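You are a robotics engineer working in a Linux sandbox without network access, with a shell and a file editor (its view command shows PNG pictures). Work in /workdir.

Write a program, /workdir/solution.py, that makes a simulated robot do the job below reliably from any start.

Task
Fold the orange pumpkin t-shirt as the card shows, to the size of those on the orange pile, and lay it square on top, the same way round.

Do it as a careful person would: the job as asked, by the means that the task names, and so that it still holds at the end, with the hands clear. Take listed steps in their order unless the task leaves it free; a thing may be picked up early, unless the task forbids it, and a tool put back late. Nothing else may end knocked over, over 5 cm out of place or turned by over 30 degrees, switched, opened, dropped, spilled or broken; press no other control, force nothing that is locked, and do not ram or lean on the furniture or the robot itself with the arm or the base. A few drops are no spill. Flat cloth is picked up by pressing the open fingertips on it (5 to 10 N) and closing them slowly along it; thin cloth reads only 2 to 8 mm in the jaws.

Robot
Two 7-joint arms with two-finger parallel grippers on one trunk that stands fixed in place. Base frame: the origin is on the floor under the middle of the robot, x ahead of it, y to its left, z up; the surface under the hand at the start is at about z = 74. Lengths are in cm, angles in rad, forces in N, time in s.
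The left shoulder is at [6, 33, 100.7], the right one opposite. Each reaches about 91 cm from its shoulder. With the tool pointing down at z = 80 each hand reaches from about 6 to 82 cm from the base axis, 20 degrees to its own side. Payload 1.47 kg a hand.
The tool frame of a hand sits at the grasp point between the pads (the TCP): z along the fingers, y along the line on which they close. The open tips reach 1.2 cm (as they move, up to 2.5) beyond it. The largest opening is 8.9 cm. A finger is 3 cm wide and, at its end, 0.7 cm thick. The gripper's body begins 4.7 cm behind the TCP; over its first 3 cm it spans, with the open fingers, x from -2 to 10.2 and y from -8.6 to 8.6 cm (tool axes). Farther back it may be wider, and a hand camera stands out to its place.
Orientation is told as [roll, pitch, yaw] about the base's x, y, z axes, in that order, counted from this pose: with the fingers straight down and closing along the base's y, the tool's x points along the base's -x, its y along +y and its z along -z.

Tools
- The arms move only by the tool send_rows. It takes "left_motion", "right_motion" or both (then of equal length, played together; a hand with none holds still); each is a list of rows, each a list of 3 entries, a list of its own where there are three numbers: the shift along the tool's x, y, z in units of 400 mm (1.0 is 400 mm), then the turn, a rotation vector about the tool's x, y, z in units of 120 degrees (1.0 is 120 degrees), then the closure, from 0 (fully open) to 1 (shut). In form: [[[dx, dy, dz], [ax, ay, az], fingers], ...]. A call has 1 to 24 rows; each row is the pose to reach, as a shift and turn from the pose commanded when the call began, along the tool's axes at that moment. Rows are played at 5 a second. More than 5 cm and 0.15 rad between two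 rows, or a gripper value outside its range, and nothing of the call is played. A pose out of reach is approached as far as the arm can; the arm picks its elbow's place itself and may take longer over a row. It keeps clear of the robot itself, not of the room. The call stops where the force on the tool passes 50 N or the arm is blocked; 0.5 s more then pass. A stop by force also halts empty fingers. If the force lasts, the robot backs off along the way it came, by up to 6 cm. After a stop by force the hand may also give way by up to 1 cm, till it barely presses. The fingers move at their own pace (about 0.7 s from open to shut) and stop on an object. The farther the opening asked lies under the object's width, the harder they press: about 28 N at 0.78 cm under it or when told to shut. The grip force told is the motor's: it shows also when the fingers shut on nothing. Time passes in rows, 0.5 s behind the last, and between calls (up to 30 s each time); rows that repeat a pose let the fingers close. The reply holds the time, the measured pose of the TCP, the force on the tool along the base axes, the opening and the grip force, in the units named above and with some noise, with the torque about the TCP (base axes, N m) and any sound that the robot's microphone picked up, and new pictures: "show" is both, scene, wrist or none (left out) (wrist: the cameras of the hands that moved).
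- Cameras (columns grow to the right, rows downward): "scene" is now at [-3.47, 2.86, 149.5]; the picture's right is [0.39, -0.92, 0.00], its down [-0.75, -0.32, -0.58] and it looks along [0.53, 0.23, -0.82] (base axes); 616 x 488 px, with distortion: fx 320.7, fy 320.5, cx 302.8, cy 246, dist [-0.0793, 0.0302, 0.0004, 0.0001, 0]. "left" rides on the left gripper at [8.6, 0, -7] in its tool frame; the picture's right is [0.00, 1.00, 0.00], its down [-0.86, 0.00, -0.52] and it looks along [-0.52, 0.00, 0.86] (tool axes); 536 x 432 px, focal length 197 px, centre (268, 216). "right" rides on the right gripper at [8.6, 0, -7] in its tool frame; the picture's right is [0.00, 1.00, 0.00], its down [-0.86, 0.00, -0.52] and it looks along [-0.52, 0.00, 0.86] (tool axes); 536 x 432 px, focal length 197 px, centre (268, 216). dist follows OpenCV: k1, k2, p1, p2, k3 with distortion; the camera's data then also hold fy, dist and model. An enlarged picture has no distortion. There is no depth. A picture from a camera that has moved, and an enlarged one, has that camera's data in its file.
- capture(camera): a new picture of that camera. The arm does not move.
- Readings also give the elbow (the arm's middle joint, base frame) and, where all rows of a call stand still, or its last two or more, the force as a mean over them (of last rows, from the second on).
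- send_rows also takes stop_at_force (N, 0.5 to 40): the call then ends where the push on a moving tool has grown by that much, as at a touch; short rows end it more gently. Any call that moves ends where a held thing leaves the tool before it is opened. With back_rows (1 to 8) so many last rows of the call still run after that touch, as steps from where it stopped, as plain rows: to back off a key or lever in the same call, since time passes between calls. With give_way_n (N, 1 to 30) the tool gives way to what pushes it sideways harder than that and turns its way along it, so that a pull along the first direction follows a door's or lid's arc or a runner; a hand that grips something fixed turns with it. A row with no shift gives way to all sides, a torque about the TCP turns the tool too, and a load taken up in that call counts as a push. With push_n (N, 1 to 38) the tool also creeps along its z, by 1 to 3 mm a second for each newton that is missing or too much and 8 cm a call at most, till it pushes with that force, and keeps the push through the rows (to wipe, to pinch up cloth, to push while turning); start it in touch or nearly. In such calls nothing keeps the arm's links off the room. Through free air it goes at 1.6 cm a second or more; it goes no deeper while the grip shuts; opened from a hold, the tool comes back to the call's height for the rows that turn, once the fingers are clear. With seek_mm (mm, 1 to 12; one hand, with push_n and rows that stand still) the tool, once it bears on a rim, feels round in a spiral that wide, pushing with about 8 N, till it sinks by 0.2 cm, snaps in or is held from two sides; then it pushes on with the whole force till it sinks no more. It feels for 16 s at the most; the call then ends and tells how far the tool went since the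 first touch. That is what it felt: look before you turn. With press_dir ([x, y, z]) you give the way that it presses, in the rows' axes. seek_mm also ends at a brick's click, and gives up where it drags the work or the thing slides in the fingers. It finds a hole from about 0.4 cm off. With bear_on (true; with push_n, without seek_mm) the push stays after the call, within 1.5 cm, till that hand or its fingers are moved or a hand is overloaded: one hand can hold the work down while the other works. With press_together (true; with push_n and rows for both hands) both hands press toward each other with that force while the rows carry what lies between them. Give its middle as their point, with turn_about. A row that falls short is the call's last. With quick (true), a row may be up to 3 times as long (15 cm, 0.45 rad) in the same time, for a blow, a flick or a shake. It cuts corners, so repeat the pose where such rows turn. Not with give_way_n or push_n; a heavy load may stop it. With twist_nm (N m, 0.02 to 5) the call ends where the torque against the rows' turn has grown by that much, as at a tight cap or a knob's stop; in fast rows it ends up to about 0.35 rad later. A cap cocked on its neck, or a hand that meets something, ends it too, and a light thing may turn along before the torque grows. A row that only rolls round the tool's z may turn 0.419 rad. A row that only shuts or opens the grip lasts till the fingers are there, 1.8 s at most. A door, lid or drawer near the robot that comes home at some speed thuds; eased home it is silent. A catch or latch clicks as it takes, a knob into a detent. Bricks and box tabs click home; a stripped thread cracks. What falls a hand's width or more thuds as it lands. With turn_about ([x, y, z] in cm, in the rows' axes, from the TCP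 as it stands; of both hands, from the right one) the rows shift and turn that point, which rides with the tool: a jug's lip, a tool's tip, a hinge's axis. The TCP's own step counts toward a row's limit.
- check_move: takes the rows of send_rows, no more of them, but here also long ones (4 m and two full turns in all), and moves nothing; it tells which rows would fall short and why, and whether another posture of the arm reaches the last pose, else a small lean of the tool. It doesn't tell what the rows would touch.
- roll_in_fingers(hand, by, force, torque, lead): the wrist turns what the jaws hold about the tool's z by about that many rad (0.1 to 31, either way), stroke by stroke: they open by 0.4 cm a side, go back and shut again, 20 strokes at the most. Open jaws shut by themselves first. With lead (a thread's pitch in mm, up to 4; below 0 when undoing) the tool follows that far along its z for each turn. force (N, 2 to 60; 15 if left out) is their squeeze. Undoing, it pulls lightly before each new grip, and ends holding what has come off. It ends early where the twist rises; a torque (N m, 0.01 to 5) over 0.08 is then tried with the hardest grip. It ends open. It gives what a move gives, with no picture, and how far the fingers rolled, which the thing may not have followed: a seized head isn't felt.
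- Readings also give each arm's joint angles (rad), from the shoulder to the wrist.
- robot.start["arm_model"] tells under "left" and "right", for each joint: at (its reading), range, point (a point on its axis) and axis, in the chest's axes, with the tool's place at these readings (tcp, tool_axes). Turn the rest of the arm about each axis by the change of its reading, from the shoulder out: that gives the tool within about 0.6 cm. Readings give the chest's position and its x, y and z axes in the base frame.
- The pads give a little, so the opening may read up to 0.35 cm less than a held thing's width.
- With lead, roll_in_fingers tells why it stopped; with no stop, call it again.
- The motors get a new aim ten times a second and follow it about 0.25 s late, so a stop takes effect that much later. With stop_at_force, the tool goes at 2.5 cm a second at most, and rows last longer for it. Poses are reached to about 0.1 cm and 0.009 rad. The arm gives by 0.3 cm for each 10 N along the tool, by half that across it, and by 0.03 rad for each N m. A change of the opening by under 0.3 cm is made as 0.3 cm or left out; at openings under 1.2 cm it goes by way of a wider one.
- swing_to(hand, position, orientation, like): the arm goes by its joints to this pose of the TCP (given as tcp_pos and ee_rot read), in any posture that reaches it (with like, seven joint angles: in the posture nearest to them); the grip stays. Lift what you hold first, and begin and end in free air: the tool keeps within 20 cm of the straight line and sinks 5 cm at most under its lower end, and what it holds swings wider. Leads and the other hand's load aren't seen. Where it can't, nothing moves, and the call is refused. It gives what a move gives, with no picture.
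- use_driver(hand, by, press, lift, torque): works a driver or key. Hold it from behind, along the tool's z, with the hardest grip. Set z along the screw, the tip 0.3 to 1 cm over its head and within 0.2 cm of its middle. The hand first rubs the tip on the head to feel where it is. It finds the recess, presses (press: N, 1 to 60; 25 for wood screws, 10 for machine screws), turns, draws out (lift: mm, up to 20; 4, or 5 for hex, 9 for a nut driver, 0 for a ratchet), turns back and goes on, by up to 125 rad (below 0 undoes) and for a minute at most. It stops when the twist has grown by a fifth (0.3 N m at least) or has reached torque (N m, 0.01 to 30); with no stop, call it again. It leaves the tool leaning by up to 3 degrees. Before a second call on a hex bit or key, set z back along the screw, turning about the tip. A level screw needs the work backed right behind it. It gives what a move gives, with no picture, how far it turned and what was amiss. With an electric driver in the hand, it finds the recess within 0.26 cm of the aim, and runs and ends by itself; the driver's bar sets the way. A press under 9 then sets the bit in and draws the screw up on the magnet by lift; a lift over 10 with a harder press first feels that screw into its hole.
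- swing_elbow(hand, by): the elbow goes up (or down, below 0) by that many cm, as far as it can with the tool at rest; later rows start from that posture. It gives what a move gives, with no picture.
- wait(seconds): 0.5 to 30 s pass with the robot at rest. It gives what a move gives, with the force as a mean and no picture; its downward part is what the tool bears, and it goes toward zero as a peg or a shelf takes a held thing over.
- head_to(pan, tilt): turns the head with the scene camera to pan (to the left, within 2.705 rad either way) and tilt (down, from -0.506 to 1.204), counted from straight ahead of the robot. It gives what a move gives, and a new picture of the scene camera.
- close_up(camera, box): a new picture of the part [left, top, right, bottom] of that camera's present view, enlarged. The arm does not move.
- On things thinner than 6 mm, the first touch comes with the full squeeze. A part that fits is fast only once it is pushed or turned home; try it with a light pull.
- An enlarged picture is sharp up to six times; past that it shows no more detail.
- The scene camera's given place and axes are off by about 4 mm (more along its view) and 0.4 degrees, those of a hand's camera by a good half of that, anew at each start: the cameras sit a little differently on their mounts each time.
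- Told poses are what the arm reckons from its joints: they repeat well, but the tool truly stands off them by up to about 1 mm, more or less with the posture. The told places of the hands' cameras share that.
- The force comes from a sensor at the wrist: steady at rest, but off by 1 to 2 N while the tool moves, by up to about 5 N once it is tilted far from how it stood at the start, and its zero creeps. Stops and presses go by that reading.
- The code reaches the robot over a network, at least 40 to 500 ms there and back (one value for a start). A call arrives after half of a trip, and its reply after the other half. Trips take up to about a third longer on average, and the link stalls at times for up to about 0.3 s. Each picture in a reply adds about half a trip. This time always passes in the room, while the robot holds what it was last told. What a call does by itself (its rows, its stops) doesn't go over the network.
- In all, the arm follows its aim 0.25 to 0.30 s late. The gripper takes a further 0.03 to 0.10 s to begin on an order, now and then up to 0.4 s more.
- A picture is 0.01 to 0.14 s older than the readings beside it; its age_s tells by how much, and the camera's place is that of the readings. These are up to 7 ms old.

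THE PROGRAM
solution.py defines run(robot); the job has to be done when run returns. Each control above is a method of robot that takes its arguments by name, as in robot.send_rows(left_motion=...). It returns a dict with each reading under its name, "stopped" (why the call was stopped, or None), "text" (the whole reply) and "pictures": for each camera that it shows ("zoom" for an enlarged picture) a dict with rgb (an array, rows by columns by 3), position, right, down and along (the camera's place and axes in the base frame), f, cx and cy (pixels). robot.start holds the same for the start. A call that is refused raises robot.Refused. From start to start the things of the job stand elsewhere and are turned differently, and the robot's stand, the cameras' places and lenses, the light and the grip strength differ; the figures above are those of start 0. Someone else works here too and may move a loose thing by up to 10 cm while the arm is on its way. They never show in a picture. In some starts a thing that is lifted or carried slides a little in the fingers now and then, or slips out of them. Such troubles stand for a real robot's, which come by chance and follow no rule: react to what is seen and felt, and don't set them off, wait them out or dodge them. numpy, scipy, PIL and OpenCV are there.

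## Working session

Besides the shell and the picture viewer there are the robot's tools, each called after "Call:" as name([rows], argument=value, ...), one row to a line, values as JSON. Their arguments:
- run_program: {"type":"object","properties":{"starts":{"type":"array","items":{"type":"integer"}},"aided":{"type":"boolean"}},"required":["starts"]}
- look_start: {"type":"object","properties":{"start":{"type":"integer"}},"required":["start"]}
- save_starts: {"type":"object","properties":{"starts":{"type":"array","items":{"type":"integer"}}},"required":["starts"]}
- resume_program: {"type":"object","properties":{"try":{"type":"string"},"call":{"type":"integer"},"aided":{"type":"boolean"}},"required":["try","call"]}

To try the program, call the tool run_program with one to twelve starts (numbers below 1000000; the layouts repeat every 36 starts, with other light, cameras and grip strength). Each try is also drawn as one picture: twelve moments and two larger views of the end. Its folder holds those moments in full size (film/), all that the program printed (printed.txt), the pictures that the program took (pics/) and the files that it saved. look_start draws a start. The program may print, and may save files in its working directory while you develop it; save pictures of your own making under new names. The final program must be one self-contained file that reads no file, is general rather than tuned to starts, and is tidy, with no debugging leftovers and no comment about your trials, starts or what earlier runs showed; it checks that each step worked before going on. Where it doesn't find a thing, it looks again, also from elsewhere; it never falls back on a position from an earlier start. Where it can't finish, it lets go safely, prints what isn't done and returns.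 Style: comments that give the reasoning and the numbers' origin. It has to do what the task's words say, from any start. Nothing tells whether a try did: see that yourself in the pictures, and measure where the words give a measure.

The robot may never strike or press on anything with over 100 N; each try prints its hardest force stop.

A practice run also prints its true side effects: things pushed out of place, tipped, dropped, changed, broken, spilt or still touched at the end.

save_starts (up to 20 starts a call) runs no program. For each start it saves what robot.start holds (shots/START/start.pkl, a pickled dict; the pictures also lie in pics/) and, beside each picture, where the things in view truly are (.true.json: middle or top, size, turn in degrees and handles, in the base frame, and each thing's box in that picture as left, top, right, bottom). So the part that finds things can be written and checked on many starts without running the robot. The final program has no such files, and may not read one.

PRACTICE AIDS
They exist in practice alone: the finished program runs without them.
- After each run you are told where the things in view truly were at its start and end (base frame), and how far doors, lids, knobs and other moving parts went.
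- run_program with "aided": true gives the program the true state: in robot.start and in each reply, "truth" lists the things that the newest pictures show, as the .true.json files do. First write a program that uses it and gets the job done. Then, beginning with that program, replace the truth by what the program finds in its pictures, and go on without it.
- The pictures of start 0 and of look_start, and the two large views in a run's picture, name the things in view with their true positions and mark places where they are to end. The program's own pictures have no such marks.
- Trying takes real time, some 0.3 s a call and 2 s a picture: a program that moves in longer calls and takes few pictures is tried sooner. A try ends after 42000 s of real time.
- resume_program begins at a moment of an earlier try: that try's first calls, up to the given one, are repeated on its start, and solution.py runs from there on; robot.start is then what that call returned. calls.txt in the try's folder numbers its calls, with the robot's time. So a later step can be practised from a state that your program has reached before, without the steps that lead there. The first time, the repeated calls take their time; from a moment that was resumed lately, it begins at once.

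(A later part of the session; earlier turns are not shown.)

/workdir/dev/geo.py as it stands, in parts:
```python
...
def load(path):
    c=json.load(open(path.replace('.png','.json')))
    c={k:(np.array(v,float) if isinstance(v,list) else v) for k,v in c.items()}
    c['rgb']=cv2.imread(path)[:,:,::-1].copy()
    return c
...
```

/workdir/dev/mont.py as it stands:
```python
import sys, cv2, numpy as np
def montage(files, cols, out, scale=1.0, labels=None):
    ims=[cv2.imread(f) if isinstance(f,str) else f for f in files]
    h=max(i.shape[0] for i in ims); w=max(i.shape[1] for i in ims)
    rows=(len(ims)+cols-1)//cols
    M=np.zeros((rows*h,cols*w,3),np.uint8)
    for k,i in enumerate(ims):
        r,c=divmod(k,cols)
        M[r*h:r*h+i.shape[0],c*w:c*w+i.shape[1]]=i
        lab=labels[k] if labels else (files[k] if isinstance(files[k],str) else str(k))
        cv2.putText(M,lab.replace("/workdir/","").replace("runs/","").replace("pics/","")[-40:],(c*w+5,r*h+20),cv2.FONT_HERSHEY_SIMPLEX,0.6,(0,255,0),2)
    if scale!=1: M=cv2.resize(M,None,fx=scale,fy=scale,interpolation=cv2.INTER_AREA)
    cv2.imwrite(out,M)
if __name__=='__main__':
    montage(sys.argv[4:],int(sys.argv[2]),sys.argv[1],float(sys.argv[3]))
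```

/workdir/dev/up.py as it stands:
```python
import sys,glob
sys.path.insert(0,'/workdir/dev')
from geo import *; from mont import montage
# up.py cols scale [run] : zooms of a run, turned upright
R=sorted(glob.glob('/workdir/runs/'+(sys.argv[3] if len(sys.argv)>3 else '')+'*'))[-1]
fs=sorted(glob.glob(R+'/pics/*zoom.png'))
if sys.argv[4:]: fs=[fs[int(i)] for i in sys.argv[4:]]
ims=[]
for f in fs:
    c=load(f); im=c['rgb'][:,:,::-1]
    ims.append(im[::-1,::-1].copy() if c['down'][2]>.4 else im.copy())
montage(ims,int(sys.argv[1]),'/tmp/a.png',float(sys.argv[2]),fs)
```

Call:
resume_program(try="012_start0", call=67, aided=true)

```text
start 0: the program ran to its end; ended at 138 s after 19 calls; force stops 0; side effects: none; picture: runs/025_start0/film.png
truly, at the start (base frame, cm): orange pumpkin t-shirt middle [53.3, 29.8, 74.2], its own corners (two of the hem, then the upper outer ends) [[32.2, 44.1, 74.2], [33.4, 14.0, 74.2], [64.2, 7.2, 74.3], [62.5, 53.2, 74.3]], the middle of its top edge [71.3, 30.5, 74.2], 100% lying open; fudge bar middle [44.5, -12.5, 75.1], turned -4.0 degrees; folded pumpkin t-shirt middle [45.6, 66.3, 77.0], turned -87.0 degrees; folded pumpkin t-shirt middle [45.2, 65.6, 75.0], turned -90.0 degrees; orange treat box left inner wall middle [45.0, -24.2, 74.1], turned to 0.0 degrees (shut 90.0, open 0.0)
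truly, at the end (base frame, cm): orange pumpkin t-shirt middle [48.2, 16.3, 74.7], its own corners (two of the hem, then the upper outer ends) [[46.1, -4.3, 75.2], [39.6, -0.1, 75.3], [55.9, 24.0, 75.4], [49.3, 23.8, 75.9]], the middle of its top edge [54.2, 32.6, 74.2], 52% lying open; orange treat box left inner wall middle [45.0, -24.2, 74.1], turned to 0.0 degrees (shut 90.0, open 0.0); orange treat box left front ear middle [37.4, -30.2, 74.1], turned to -0.0 degrees (shut 90.0, open 0.0); fudge bar middle [44.5, -12.5, 75.1], turned -4.0 degrees; orange treat box left wall top middle [45.0, -26.9, 74.1], turned to 0.0 degrees (shut 90.0, open 0.0); orange treat box left outer wall middle [45.0, -29.7, 74.1], turned to -0.0 degrees (shut 90.0, open 0.0); orange treat box left back ear middle [52.6, -30.2, 74.1], turned to 0.0 degrees (shut 90.0, open 0.0); orange treat box front wall middle [37.3, -41.0, 74.1], turned to 0.0 degrees (shut 90.0, open 0.0); orange treat box middle [45.0, -41.0, 74.1], turned -90.0 degrees; orange treat box back wall middle [52.7, -41.0, 74.1], turned to -0.0 degrees (shut 90.0, open 0.0); orange treat box left lid wing middle [60.4, -31.5, 74.1], turned to 0.0 degrees (shut 90.0, open 0.0); orange treat box lid middle [60.2, -41.0, 74.1], turned to -0.0 degrees (shut 90.0, open 0.0); orange treat box tuck flap middle [67.4, -41.0, 74.1], turned to -0.0 degrees (shut 90.0, open 0.0); orange treat box right lid wing middle [60.4, -50.5, 74.1], turned to 0.0 degrees (shut 90.0, open 0.0)
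truly, parts that move: orange treat box left inner wall turns from 90 (shut) to 0 (open) degrees: 0 at the start, 0 to 0 on the way, 0 at the end; orange treat box left front ear turns from 90 (shut) to 0 (open) degrees: -0 at the start, -0 to -0 on the way, -0 at the end; orange treat box left wall top turns from 90 (shut) to 0 (open) degrees: 0 at the start, 0 to 0 on the way, 0 at the end; orange treat box left outer wall turns from 90 (shut) to 0 (open) degrees: -0 at the start, -0 to -0 on the way, -0 at the end; orange treat box front wall turns from 90 (shut) to 0 (open) degrees: 0 at the start, 0 to 0 on the way, 0 at the end; orange treat box left back ear turns from 90 (shut) to 0 (open) degrees: 0 at the start, 0 to 0 on the way, 0 at the end; orange treat box back wall turns from 90 (shut) to 0 (open) degrees: -0 at the start, -0 to -0 on the way, -0 at the end; orange treat box left lid wing turns from 90 (shut) to 0 (open) degrees: 0 at the start, 0 to 0 on the way, 0 at the end
    truth  [48.2, 16.3, 74.7] 76.9 [[46.2, -4.3, 75.2], [39.7, 0.0, 75.4], [55.9, 24.0, 75.4], [49.3, 23.8, 75.9]] [54.2, 32.6, 74.2] 0.52
[press] t=123.8 wall=25 stop=None
    left [35.73, 1.17, 76.8] cmd [35.73  1.17 76.8 ] F [-2.9, 2.3, 19.3] gap 0.0 22.6
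    right [36.22, -20.5, 83.53] cmd [ 36.27 -20.44  83.55] F [-0.3, -0.1, 0.3] gap 8.69 0.1
    truth  [48.2, 16.3, 74.7] 76.9 [[46.2, -4.3, 75.2], [39.7, -0.1, 75.5], [55.9, 24.0, 75.4], [49.3, 23.8, 75.9]] [54.2, 32.6, 74.2] 0.52
[off left] t=125.0 wall=35 stop=None
    left [35.37, 1.5, 79.63] cmd [35.57  1.34 80.52] F [-0.1, 0.1, -0.1] gap 0.0 22.7 q [-0.953, -0.995, 1.681, 2.281, 1.166, 1.138, 1.272]
    right [36.24, -20.49, 83.52] cmd [ 36.27 -20.44  83.55] F [0.0, -0.1, 0.1] gap 8.69 0.0 q [0.134, -0.305, -0.03, 2.892, 1.304, 0.67, 0.883]
    truth  [48.2, 16.3, 74.7] 76.9 [[46.2, -4.3, 75.2], [39.7, -0.1, 75.3], [55.9, 24.0, 75.4], [49.3, 23.8, 75.9]] [54.2, 32.6, 74.2] 0.52
[press] t=128.3 wall=50 stop=None
    left [36.67, 3.91, 76.78] cmd [36.67  3.91 76.78] F [-3.9, 2.3, 20.4] gap 0.0 22.3
    right [36.22, -20.48, 83.54] cmd [ 36.27 -20.44  83.55] F [-0.1, -0.2, 0.0] gap 8.69 0.1
[off left] t=129.3 wall=57 stop=None
    left [36.24, 4.11, 79.65] cmd [36.47  4.   80.52] F [0.3, 0.4, 0.1] gap 0.0 22.5 q [-0.97, -0.965, 1.665, 2.332, 1.161, 1.11, 1.213]
    right [36.24, -20.48, 83.53] cmd [ 36.27 -20.44  83.55] F [-0.1, -0.3, 0.3] gap 8.69 0.0 q [0.136, -0.305, -0.03, 2.892, 1.304, 0.668, 0.885]
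    truth  [48.2, 16.3, 74.7] 76.9 [[46.1, -4.3, 75.2], [39.7, -0.1, 75.2], [55.9, 24.0, 75.4], [49.3, 23.8, 75.9]] [54.2, 32.6, 74.2] 0.52
[press] t=132.6 wall=75 stop=None
    left [37.61, 6.56, 76.79] cmd [37.61  6.56 76.79] F [-4.2, 1.8, 20.4] gap 0.0 22.3
    right [36.21, -20.48, 83.54] cmd [ 36.27 -20.44  83.55] F [-0.2, -0.4, 0.1] gap 8.69 0.0
[off left] t=133.7 wall=81 stop=None
    left [37.14, 6.72, 79.68] cmd [37.36  6.65 80.52] F [0.1, 0.3, -0.3] gap 0.0 23.2 q [-0.995, -0.942, 1.653, 2.372, 1.143, 1.086, 1.157]
    right [36.24, -20.48, 83.53] cmd [ 36.27 -20.44  83.55] F [-0.2, -0.3, 0.4] gap 8.69 0.1 q [0.136, -0.305, -0.03, 2.892, 1.304, 0.668, 0.885]
    truth  [48.2, 16.3, 74.7] 76.9 [[46.1, -4.3, 75.2], [39.6, -0.1, 75.3], [55.9, 24.0, 75.4], [49.3, 23.8, 75.9]] [54.2, 32.6, 74.2] 0.52
```

```bash
cd /workdir && python3 dev/up.py 3 1
```

```text
(no output)
```

View /tmp/a.png

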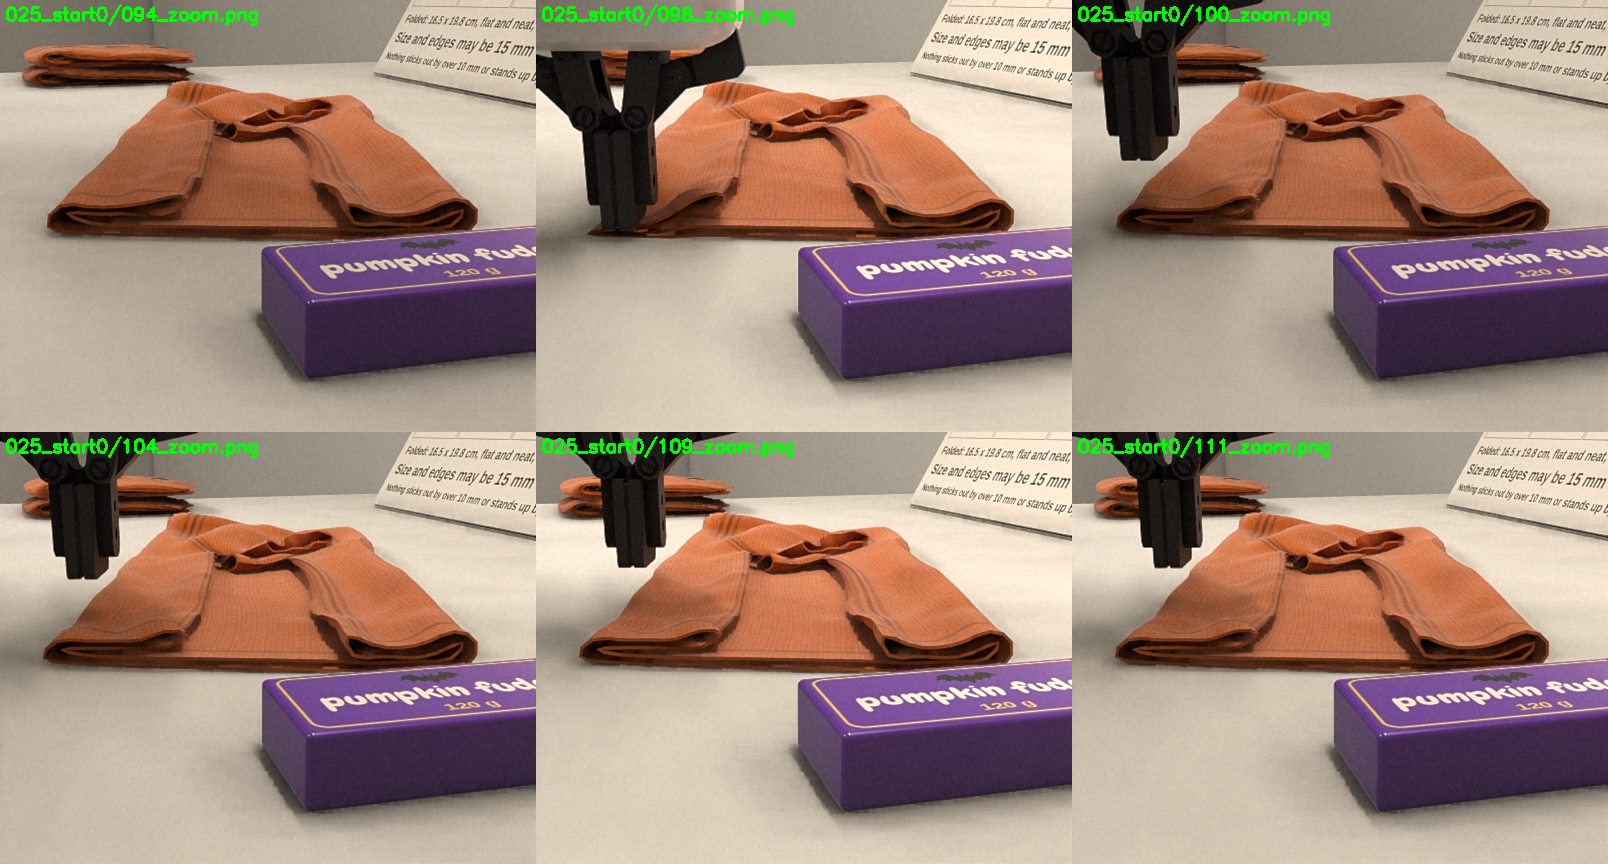

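```bash
cd /workdir && python3 dev/mont.py /tmp/a.png 5 0.7 $(for s in $(seq 0 19); do echo shots/$s/pics/000_left.png; done); python3 - <<'EOF'
import pickle,numpy as np,cv2
for s in range(20):
    d=pickle.load(open(f'/workdir/shots/{s}/start.pkl','rb'))
    out=[]
    for cam in ('left','right'):
        im=d['pictures'][cam]['rgb'].astype(float)
        hsv=cv2.cvtColor(d['pictures'][cam]['rgb'],cv2.COLOR_RGB2HSV)
        m=(hsv[...,1]>170)&(hsv[...,0]<22)&(hsv[...,2]>110)
        t=im[:60][hsv[:60,:,1]<90]
        out.append((np.median(im[m],0).astype(int).tolist(),np.median(t,0).astype(int).tolist()))
    print(s,out,d['left_tcp_pos'],d['right_tcp_pos'],d['left_joint angles'][6],d['right_joint angles'][6],round(d['pictures']['left']['f']),[k for k in d['pictures']['left'] if k in('dist','fy')])
print(d.keys())
EOF
```

```text
0 [([196, 100, 44], [56, 53, 49]), ([208, 108, 49], [65, 61, 56])] [39.71, 41.65, 104.35] [38.98, 3.84, 106.76] 2.515 -2.297 197 []
1 [([231, 125, 58], [83, 83, 80]), ([202, 113, 56], [86, 85, 82])] [42.02, 45.41, 105.11] [46.35, 0.43, 106.07] 2.55 -2.429 197 []
2 [([183, 95, 42], [39, 38, 36]), ([179, 96, 44], [175, 172, 156])] [33.86, 52.75, 105.34] [46.29, 0.86, 100.78] 2.375 -2.412 197 []
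3 [([222, 112, 46], [63, 58, 51]), ([220, 120, 54], [209, 203, 183])] [39.23, 49.15, 108.24] [45.52, 8.23, 102.42] 2.463 -2.314 197 []
4 [([216, 113, 51], [66, 63, 59]), ([176, 90, 39], [52, 47, 42])] [39.94, 50.02, 106.93] [46.27, -0.36, 104.72] 2.436 -2.436 197 []
5 [([192, 103, 49], [56, 55, 55]), ([204, 119, 60], [129, 116, 96])] [40.54, 43.21, 104.3] [46.25, 1.54, 106.42] 2.71 -2.41 197 []
6 [([174, 89, 39], [52, 50, 45]), ([215, 115, 55], [65, 63, 60])] [39.68, 50.33, 105.16] [46.04, 4.47, 102.42] 2.428 -2.374 197 []
7 [([198, 104, 48], [199, 195, 183]), ([178, 94, 43], [178, 172, 160])] [44.37, 46.22, 104.1] [45.87, 5.79, 103.62] 2.609 -2.358 197 []
8 [([175, 87, 38], [33, 29, 26]), ([195, 103, 48], [208, 202, 189])] [36.61, 53.19, 107.75] [45.6, 7.4, 100.54] 2.487 -2.33 197 []
9 [([210, 109, 50], [58, 55, 52]), ([193, 102, 47], [58, 55, 51])] [39.0, 51.06, 106.58] [39.03, 3.02, 104.61] 2.545 -2.311 197 []
10 [([166, 79, 34], [62, 56, 51]), ([156, 84, 40], [70, 69, 64])] [36.74, 44.43, 98.96] [38.56, 6.75, 108.19] 2.498 -2.251 197 []
11 [([201, 100, 42], [59, 54, 47]), ([201, 106, 47], [193, 183, 162])] [36.85, 49.43, 99.84] [46.17, 3.24, 100.98] 2.438 -2.386 197 []
12 [([227, 116, 53], [62, 58, 56]), ([209, 106, 49], [185, 168, 153])] [40.77, 49.33, 108.21] [46.06, 4.48, 102.16] 2.59 -2.337 197 []
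13 [([189, 95, 44], [34, 30, 28]), ([180, 90, 41], [51, 46, 43])] [34.53, 45.08, 101.79] [45.8, 6.43, 99.71] 2.621 -2.346 197 []
14 [([199, 107, 47], [51, 50, 47]), ([227, 124, 59], [67, 65, 62])] [40.38, 48.27, 108.21] [38.93, 4.71, 105.7] 2.442 -2.283 197 []
15 [([191, 98, 46], [36, 31, 28]), ([187, 104, 48], [187, 190, 175])] [34.98, 44.78, 101.9] [49.49, 2.27, 105.41] 2.531 -2.412 197 []
16 [([152, 77, 34], [47, 45, 42]), ([176, 93, 40], [179, 174, 148])] [38.48, 51.23, 106.82] [45.76, 7.13, 98.64] 2.545 -2.335 197 []
17 [([172, 89, 42], [172, 167, 164]), ([171, 91, 44], [179, 177, 171])] [45.34, 48.78, 103.5] [46.2, 2.76, 106.19] 2.62 -2.393 197 []
18 [([201, 105, 49], [76, 75, 74]), ([234, 119, 54], [218, 200, 184])] [39.11, 51.38, 108.17] [45.64, 7.56, 104.59] 2.534 -2.33 197 []
19 [([181, 101, 51], [119, 103, 82]), ([167, 93, 45], [66, 66, 64])] [42.99, 47.45, 106.89] [38.84, 5.18, 108.18] 2.489 -2.276 197 []
dict_keys(['stopped', 'text', 'clock', 'left_tcp_pos', 'left_ee_rot', 'left_force', 'left_moment', 'left_finger_gap', 'left_grip_force', 'left_joint angles', 'left_elbow', 'right_tcp_pos', 'right_ee_rot', 'right_force', 'right_moment', 'right_finger_gap', 'right_grip_force', 'right_joint angles', 'right_elbow', 'chest position', 'chest axes', 'head pan, tilt', 'pictures', 'arm_model'])
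```

View /tmp/a.png

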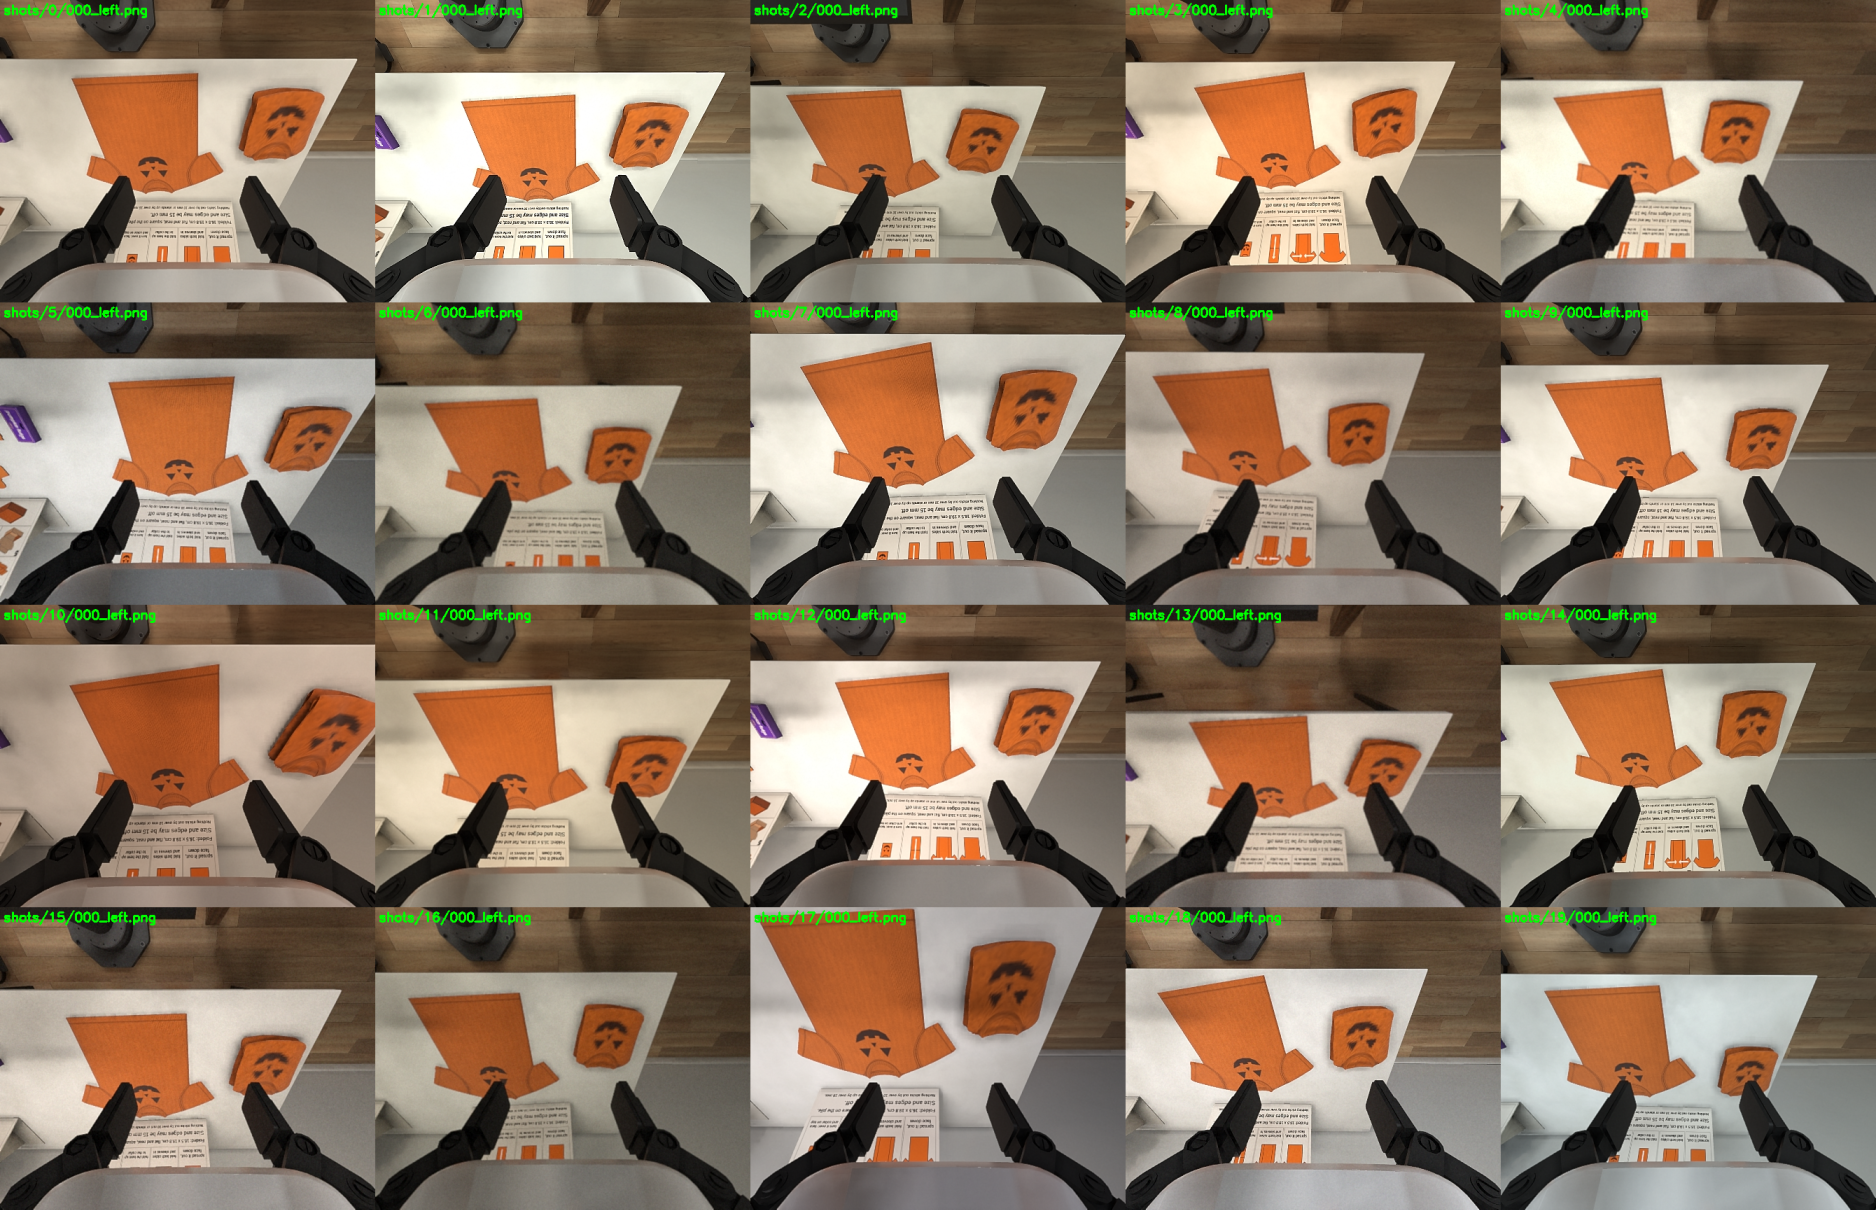

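```bash
cd /workdir; ls; ls runs; cat dev/lib.py; echo ------; cat dev/e3.py; echo -----; cat dev/geo.py; cat dev/last.sh; cat dev/up.py; cat dev/top.py
```

```text
dev
pics
runs
shots
solution.py
start0
002_start0
003_start0
004_start0
005_start0
006_start0
007_start0
008_start0
009_start0
010_start0
011_start0
012_start0
013_start0
014_start0
015_start0
016_start0
017_start0
018_start0
019_start0
020_start0
021_start0
022_start0
023_start0
024_start0
025_start0
import time
import numpy as np
import cv2
from scipy.spatial.transform import Rotation as Rot

HANDS = ("left", "right")
R0 = np.diag([-1.0, 1.0, -1.0])
OPEN = 8.9
Z = np.array([0, 0, 1.0])

def unit(v):
    v = np.asarray(v, float)
    return v / np.linalg.norm(v)

def v3(p, z=0.0):
    return np.array([p[0], p[1], z], float)

def down(cam, lean=None, angle=0.0):
    """tool down, camera toward cam; then the fingers are pointed toward lean by angle (deg)"""
    x = unit(v3(cam)); z = -Z
    R = np.stack([x, np.cross(z, x), z], 1)
    if lean is not None and angle:
        R = tilt(R, lean, angle)
    return R

def tilt(R, lean, angle):
    return Rot.from_rotvec(np.cross(-Z, unit(v3(lean))) * np.radians(angle)).as_matrix() @ R

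def rotz(a):
    return Rot.from_rotvec([0, 0, a]).as_matrix()

def project(c, P):
    d = np.asarray(P, float) - c['position']
    z = np.maximum(d @ c['along'], 1e-3)
    x = d @ c['right'] / z; y = d @ c['down'] / z
    if 'dist' in c:
        k1, k2, p1, p2, k3 = c['dist']; r2 = x * x + y * y
        s = 1 + k1 * r2 + k2 * r2 ** 2 + k3 * r2 ** 3
        x, y = x * s + 2 * p1 * x * y + p2 * (r2 + 2 * x * x), y * s + p1 * (r2 + 2 * y * y) + 2 * p2 * x * y
    return np.stack([c['cx'] + c['f'] * x, c['cy'] + c.get('fy', c['f']) * y], -1)

class Bot:
    def __init__(s, robot):
        s.robot = robot
        s.r = robot.start
        if 'left_tcp_pos' not in s.r: s.r = {**s.r, **robot.wait(seconds=0.5)}
        s.cmd = {}
        s.gap = {}
        s.t0 = time.time()
        s.scene = robot.start.get("pictures", {}).get("scene")
        for h in HANDS:
            s.sync(h)
            g = s.r[h + "_finger_gap"]
            s.gap[h] = 0.0 if s.r[h + "_grip_force"] > 10 else g

    def pose(s, h):
        return np.array(s.r[h + "_tcp_pos"], float), Rot.from_euler("xyz", s.r[h + "_ee_rot"]).as_matrix() @ R0

    def sync(s, h):
        s.cmd[h] = s.pose(h)

    def say(s, tag):
        r = s.r
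        print(f"[{tag}] t={r['clock']} wall={time.time()-s.t0:.0f} stop={r['stopped']}")
        for h in HANDS:
            print("   ", h, r[h + "_tcp_pos"], "cmd", np.round(s.cmd[h][0], 2), "F", r[h + "_force"], "gap", r[h + "_finger_gap"], r[h + "_grip_force"], *(["q", r[h + "_joint angles"]] if tag.startswith(("off", "q")) else []))
        extra = [l for l in r["text"].split("\n") if l and not l.startswith(("left_", "right_", "left joints", "right joints", "chest", "head", "clock", "truth"))]
        if extra: print("    TEXT", " | ".join(extra)[:600])

    def truth(s):
        for t in s.r.get("truth") or []:
            if t["name"].startswith("orange pumpkin"):
                return t

    def tell(s, tag):
        t = s.truth()
        if t:
            t = [t.get(k) for k in ("centre", "top_z", "own_corners", "neck", "lies_open")]
            if t != getattr(s, "told", None): print("    truth", tag, *t)
            s.told = t

    def rows(s, paths, **kw):
        """paths: hand -> list of (p, R, gap), one for each row"""
        n = len(next(iter(paths.values())))
        for i in range(0, n, 24):
            args = {}
            for h, path in paths.items():
                p0, Rc = s.cmd[h]
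                args[h + "_motion"] = [[(Rc.T @ (p - p0) / 40).tolist(), (Rot.from_matrix(Rc.T @ R).as_rotvec() / np.radians(120)).tolist(), float(np.clip(1 - g / OPEN, 0, 1))] for p, R, g in path[i:i + 24]]
            s.r = s.robot.send_rows(**args, **kw)
            for h, path in paths.items():
                p, R, g = path[i:i + 24][-1]
                s.cmd[h] = (np.array(p, float), R); s.gap[h] = g
                if s.r["stopped"] or "push_n" in kw or np.linalg.norm(s.pose(h)[0] - p) > 0.8:
                    if not kw: s.say("off " + h)
                    s.sync(h)
            if s.r["stopped"]:
                return False
        return True

    def go(s, speed=15.0, turn=0.12, least=1, kw=None, **ways):
        """ways: hand -> waypoint or list of waypoints (p, R, gap); None keeps"""
        ways = {h: (w if isinstance(w, list) else [w]) for h, w in ways.items()}
        last = {h: (*s.cmd[h], s.gap[h]) for h in ways}
        paths = {h: [] for h in ways}
        for k in range(len(next(iter(ways.values())))):
            nxt = {h: tuple(b if b is not None else a for a, b in zip(last[h], ways[h][k])) for h in ways}
            rv = {h: Rot.from_matrix(last[h][1].T @ nxt[h][1]).as_rotvec() for h in ways}
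            n = max([least] + [int(np.ceil(max(np.linalg.norm(np.array(nxt[h][0]) - last[h][0]) / (speed * .2), np.linalg.norm(rv[h]) / turn) - 1e-6)) for h in ways])
            for h in ways:
                a, b = last[h], nxt[h]
                for t in np.arange(1, n + 1) / n:
                    paths[h].append((np.array(a[0]) + t * (np.array(b[0]) - a[0]), a[1] @ Rot.from_rotvec(t * rv[h]).as_matrix(), a[2] + t * (b[2] - a[2])))
            last = nxt
        return s.rows(paths, **(kw or {}))

    def spin(s, h, a):
        p, R = s.cmd[h]
        while abs(a) > 1e-6:
            b = np.clip(a, -2.8, 2.8); a -= b
            n = int(np.ceil(abs(b) / .4))
            s.rows({h: [(p, rotz(b * (i + 1) / n) @ R, s.gap[h]) for i in range(n)]})
            p, R = s.cmd[h]

    def zoom(s, P, size=30, cam="scene", tag=""):
        if cam == "scene":
            if s.scene is None:
                s.scene = s.robot.capture(camera="scene")["pictures"]["scene"]
            c = s.scene; W, H = 616, 488
        else:
            p, R = s.pose(cam); W, H = 536, 432
            c = dict(position=p + R @ [8.6, 0, -7], right=R @ [0, 1, 0], down=R @ [-.856, 0, -.517], along=R @ [-.517, 0, .856], f=197.2, cx=268, cy=216)
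        u, v = project(c, P)
        r = c['f'] * size / 2 / ((np.array(P) - c['position']) @ c['along'])
        box = [int(max(0, u - r * W / H)), int(max(0, v - r)), int(min(W, u + r * W / H)), int(min(H, v + r))]
        try:
            s.r = {**s.r, **s.robot.close_up(camera=cam, box=box)}
        except s.robot.Refused as e:
            print("zoom refused", e); return
        s.tell(tag)

    def snap(s, cam, tag=""):
        s.r = {**s.r, **s.robot.capture(camera=cam)}
        s.tell(tag)
        return s.r["pictures"][cam]

TABLE = 74.0
TIP = 2.52

def at_tip(p, R, g=None):
    return (np.array(p, float) - TIP * R[:, 2], R, g)

def pinch(b, grips, force=7, hover=82, look=True):
    """grips: hand -> (edge point, inward, R, bite, outside)"""
    mid = {h: v3(e) + v3(d) * (bite - out) / 2 for h, (e, d, R, bite, out) in grips.items()}
    b.go(**{h: [(v3(mid[h], hover), g[2], g[3] + g[4]), (v3(mid[h], 77.2), None, None)] for h, g in grips.items()})
    b.go(**{h: (None, None, None) for h in grips}, least=5, kw=dict(push_n=force))
    b.say("pressed")
    b.go(**{h: (b.cmd[h][0] + v3(g[1]) * ((g[3] + g[4]) / 2 - 0.2), None, 0) for h, g in grips.items()}, least=8, kw=dict(push_n=force))
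    b.say("closed")
    if look:
        for h in grips:
            b.zoom(v3(b.cmd[h][0], 75), 12, h)

def look_pose(P, cam, height=45):
    R = down(cam, cam, 12)
    return (v3(P, TABLE + height) - R @ [8.6, 0, -7], R, OPEN)

def drag(b, h, p, d, R, gap=6, force=3, z=77.2):
    b.go(**{h: [(v3(p, 83), R, gap), (v3(p, z), R, gap)]}, speed=22)
    b.go(**{h: (None, None, None)}, least=4, kw=dict(push_n=force))
    b.say("drag pressed")
    b.go(**{h: (b.cmd[h][0] + v3(d), None, None)}, speed=6, kw=dict(push_n=force))
    b.say("dragged")
    b.go(**{h: (v3(b.cmd[h][0], 84), None, None)}, speed=15)

def drag2(b, d, gap=4, force=4, z=77.2):
    b.go(**{h: [(v3(p, 84), R, gap), (v3(p, z), R, gap)] for h, (p, w, R) in d.items()}, speed=22)
    b.go(**{h: (None, None, None) for h in d}, least=4, kw=dict(push_n=force))
    b.say("drag pressed")
    b.go(**{h: (b.cmd[h][0] + v3(w), None, None) for h, (p, w, R) in d.items()}, speed=4, kw=dict(push_n=force))
    b.say("dragged")
    b.go(**{h: (v3(b.cmd[h][0], 84), None, None) for h in d}, speed=15)

def ease(n):
    t = np.arange(1, n + 1) / n
    return t * t * (3 - 2 * t)

def perp(d, like):
    c = np.cross(Z, v3(d))
    return c if c @ v3(like) > 0 else -c

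def fold(b, line, out, grips, cam, n=16, tl=50, endh=1.6, arc=0.8, show=True):
    """line: hand -> point on the fold line; grips: hand -> (edge, inward, bite, outside)"""
    pinch(b, {h: (e, d, down(perp(d, cam)), bite, o) for h, (e, d, bite, o) in grips.items()}, look=show)
    paths = {h: [] for h in grips}
    away = {}
    for h, (e, d, bite, o) in grips.items():
        p0 = v3(b.cmd[h][0]); d = v3(d)
        r = (p0 - line[h]) @ out - 0.35
        turn = 2 * np.arctan2(np.cross(d, -out)[2], d @ -out)
        for t in ease(n):
            a = np.pi * t
            dd = rotz(turn * t) @ d
            p = p0 - out * r * (1 - np.cos(a)) + Z * (TABLE + 0.3 + (endh - .3) * t + arc * r * np.sin(a))
            paths[h].append(at_tip(p, down(rotz(turn * t) @ perp(d, cam), -dd, tl * t), 0))
        away[h] = dd
    b.rows(paths)
    b.say("folded")
    def both():
        if show:
            for h in grips: b.zoom(b.cmd[h][0] + 2 * b.cmd[h][1][:, 2], 13, h)
    both()
    up = {h: unit(Z - b.cmd[h][1][:, 2] * b.cmd[h][1][2, 2]) for h in grips}
    b.go(**{h: (b.cmd[h][0] + 0.8 * up[h], None, 2) for h in grips}, least=2)
    b.go(**{h: [(b.cmd[h][0] + 3.5 * away[h] + 0.5 * Z, None, 2), (b.cmd[h][0] + 5 * away[h] + 5 * Z, None, 2)] for h in grips}, speed=8)
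    both()

def side_look(b, h, P, d, dist=15, size=9, cz=81, ang=38):
    d = unit(v3(d))
    R = down(-d, d, ang)
    p = v3(P, cz) - dist * d - R @ [8.6, 0, -7]
    b.go(**{h: [(v3(p, max(p[2], b.cmd[h][0][2])), R, OPEN), (p, R, OPEN)]}, speed=22)
    b.zoom(np.array(P, float), size, h)

def chk(b, **ways):
    args = {}
    for h, path in ways.items():
        p0, Rc = b.cmd[h]
        args[h + "_motion"] = [[(Rc.T @ (p - p0) / 40).tolist(), (Rot.from_matrix(Rc.T @ R).as_rotvec() / np.radians(120)).tolist(), float(np.clip(1 - g / OPEN, 0, 1))] for p, R, g in path]
    try:
        return b.robot.check_move(**args)["text"].replace("\n", " | ")[:330]
    except b.robot.Refused as e:
        return "REFUSED " + str(e)

def dirn(a):
    a = np.radians(a)
    return np.array([np.cos(a), np.sin(a), 0])

def tidy(b, h, p, R):
    b.r = b.robot.swing_to(hand=h, position=[float(x) for x in p], orientation=Rot.from_matrix(R @ R0).as_euler("xyz").tolist(), like=[0.3, -0.3, 0, 2.2, 0, 1.1, 0])
    b.sync(h)

def survey(b, P, cam, z=81, h="left"):
    S = np.cross(Z, cam)
    for d in (0, -7, 7):
        b.go(**{h: look_pose(v3(P) + d * S - 2 * cam, cam, z - TABLE + 27)}, speed=22)
        b.robot.wait(seconds=0.5)
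        b.zoom(v3(P, z), 28, h)

def slide(b, h, p, R, q, turn, z, force=4, gap=OPEN, speed=6):
    b.go(**{h: [(v3(p, z + 6), R, gap), (v3(p, z), R, gap)]}, speed=20)
    b.go(**{h: (None, None, None)}, least=6, kw=dict(push_n=force))
    b.say("slide pressed")
    b.go(**{h: (v3(q, b.cmd[h][0][2]), rotz(turn) @ R, None)}, speed=speed, turn=0.1, kw=dict(push_n=force))
    b.say("slid")
    b.go(**{h: (b.cmd[h][0] + 9 * Z, None, None)}, speed=15)

def piles(b):
    print([(t["centre"], t["yaw"]) for t in b.r.get("truth", []) if t["name"].startswith("folded")])
------

def run(robot):
    b = Bot(robot)
    t = b.truth()
    c = np.array(t["own_corners"])
    v = unit(v3(c[0] - c[1])); u = np.cross(v, Z); o = v3((c[0] + c[1]) / 2)
    b.spin("left", -2.8); b.spin("right", -2.8)
    R = down(u)
    eL = o + 28.3 * u - 23.0 * v; eR = o + 2.0 * u - 15.05 * v
    b.go(left=(v3(eL, 90), R, 4), right=([36, -8, 90], R, 4), speed=22)
    pinch(b, dict(left=(eL, v, R, 3.0, 1.0), right=(eR, v, R, 3.0, 0.6)))
    th = np.radians(65); U = np.array([np.cos(th), np.sin(th), 0]); N = np.cross(Z, U)
    O = np.array([29.5 + 10, -12.5 + 12, 0])
    du, dv = 26.0, 7.9
    def both(pr, phi, alpha, tl):
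        uu = rotz(phi) @ u; vv = np.cross(Z, uu)
        # alpha: 0 flat face up, 90 hanging, 180 flat face down
        a = np.radians(alpha)
        pl = pr + du * uu + dv * (-np.cos(a) * vv + np.sin(a) * Z)
        Rr = down(uu, -N, tl)
        return at_tip(pl, Rr, 0), at_tip(pr, Rr, 0)
    p0 = v3(b.cmd["right"][0], TABLE + .2)
    phi = th - np.arctan2(u[1], u[0])
    top = O + 2 * U - 24 * N + Z * (TABLE + 37.5)
    W = [both(p0 + 2 * Z, 0, 20, 0), both(p0 + 10 * Z + 3 * v, 0.1 * phi, 60, 0), both(v3(0.55 * p0 + .45 * top, TABLE + 28), .7 * phi, 80, 25), both(top, phi, 90, 40)]
    b.go(left=[w[0] for w in W], right=[w[1] for w in W], speed=16)
    b.say("q top")
    b.snap("scene")
    end = O + 2 * U + 12 * N + Z * (TABLE + 1.5)
    W = [both(top + 5 * N - 4 * Z, phi, 92, 40), both(top * .5 + end * .5 + 1 * N, phi, 110, 30), both(top * .2 + end * .8 + 1 * N, phi, 140, 15), both(end, phi, 180, 0)]
    b.go(left=[w[0] for w in W], right=[w[1] for w in W], speed=16)
    b.say("q laid")
    b.snap("scene")
    b.snap("left"); b.snap("right")
    b.go(**{h: (b.cmd[h][0] + 0.5 * N, None, 4) for h in HANDS}, least=3)
    b.say("open")
    b.snap("left"); b.snap("right")
    b.go(**{h: [(b.cmd[h][0] + 6 * N, None, 4), (b.cmd[h][0] + 6 * N + 12 * Z, None, 8.9)] for h in HANDS}, speed=10)
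    b.snap("left"); b.snap("right")
    b.snap("scene")
-----
import numpy as np, cv2, json
def load(path):
    c=json.load(open(path.replace('.png','.json')))
    c={k:(np.array(v,float) if isinstance(v,list) else v) for k,v in c.items()}
    c['rgb']=cv2.imread(path)[:,:,::-1].copy()
    return c
def project(c,P):
    d=np.asarray(P,float)-c['position']
    z=d@c['along']; zz=np.maximum(z,1e-3)
    x=d@c['right']/zz; y=d@c['down']/zz
    if 'dist' in c:
        k1,k2,p1,p2,k3=c['dist']; r2=x*x+y*y
        s=1+k1*r2+k2*r2**2+k3*r2**3
        x,y=x*s+2*p1*x*y+p2*(r2+2*x*x), y*s+p1*(r2+2*y*y)+2*p2*x*y
    return np.stack([c['cx']+c['f']*x,c['cy']+c.get('fy',c['f'])*y],-1)
def ortho(c,z=74.2,x0=15,x1=100,y0=-25,y1=95,s=8,grid=True):
    xs=x1-(np.arange(int((x1-x0)*s))+.5)/s; ys=y1-(np.arange(int((y1-y0)*s))+.5)/s
    X,Y=np.meshgrid(xs,ys,indexing='ij')
    uv=project(c,np.stack([X,Y,np.full_like(X,z)],-1)).astype(np.float32)-0.5
    im=cv2.remap(c['rgb'][:,:,::-1],uv[...,0],uv[...,1],cv2.INTER_LINEAR).copy()
    if grid:
        o=im.copy()
        for x in range(int(np.ceil(x0/10))*10,int(x1),10):
            r=int((x1-x)*s); cv2.line(o,(0,r),(im.shape[1],r),(255,0,0),1)
        for y in range(int(np.ceil(y0/10))*10,int(y1),10):
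            r=int((y1-y)*s); cv2.line(o,(r,0),(r,im.shape[0]),(255,0,0),1)
        im=cv2.addWeighted(im,.7,o,.3,0)
        for x in range(int(np.ceil(x0/10))*10,int(x1),10):
            cv2.putText(im,str(x),(2,int((x1-x)*s)),0,.45,(0,200,0),1)
        for y in range(int(np.ceil(y0/10))*10,int(y1),10):
            cv2.putText(im,str(y),(int((y1-y)*s),im.shape[0]-4),0,.45,(0,200,0),1)
    return im
#!/bin/bash
# montage of a run's own pictures: last.sh [run] [cols] [scale]
R=${1:-$(ls -d /workdir/runs/* | tail -1)}
python3 /workdir/dev/mont.py /tmp/a.png ${2:-3} ${3:-1} $(ls $R/pics/*.png | grep -v '/000_')
import sys,glob
sys.path.insert(0,'/workdir/dev')
from geo import *; from mont import montage
# up.py cols scale [run] : zooms of a run, turned upright
R=sorted(glob.glob('/workdir/runs/'+(sys.argv[3] if len(sys.argv)>3 else '')+'*'))[-1]
fs=sorted(glob.glob(R+'/pics/*zoom.png'))
if sys.argv[4:]: fs=[fs[int(i)] for i in sys.argv[4:]]
ims=[]
for f in fs:
    c=load(f); im=c['rgb'][:,:,::-1]
    ims.append(im[::-1,::-1].copy() if c['down'][2]>.4 else im.copy())
montage(ims,int(sys.argv[1]),'/tmp/a.png',float(sys.argv[2]),fs)
import sys,glob
sys.path.insert(0,'/workdir/dev')
from geo import *; from mont import montage
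# top.py run x0 x1 y0 y1 scale z cols [names]
R=sorted(glob.glob('/workdir/runs/'+sys.argv[1]+'*'))[-1]
x0,x1,y0,y1,s,z=map(float,sys.argv[2:8]); cols=int(sys.argv[8])
fs=[f for f in sorted(glob.glob(R+'/pics/*.png')) if '/000_' not in f]
if sys.argv[9:]: fs=[fs[int(i)] for i in sys.argv[9:]]
montage([ortho(load(f),z,x0,x1,y0,y1,s) for f in fs],cols,'/tmp/b.png',labels=fs)
```

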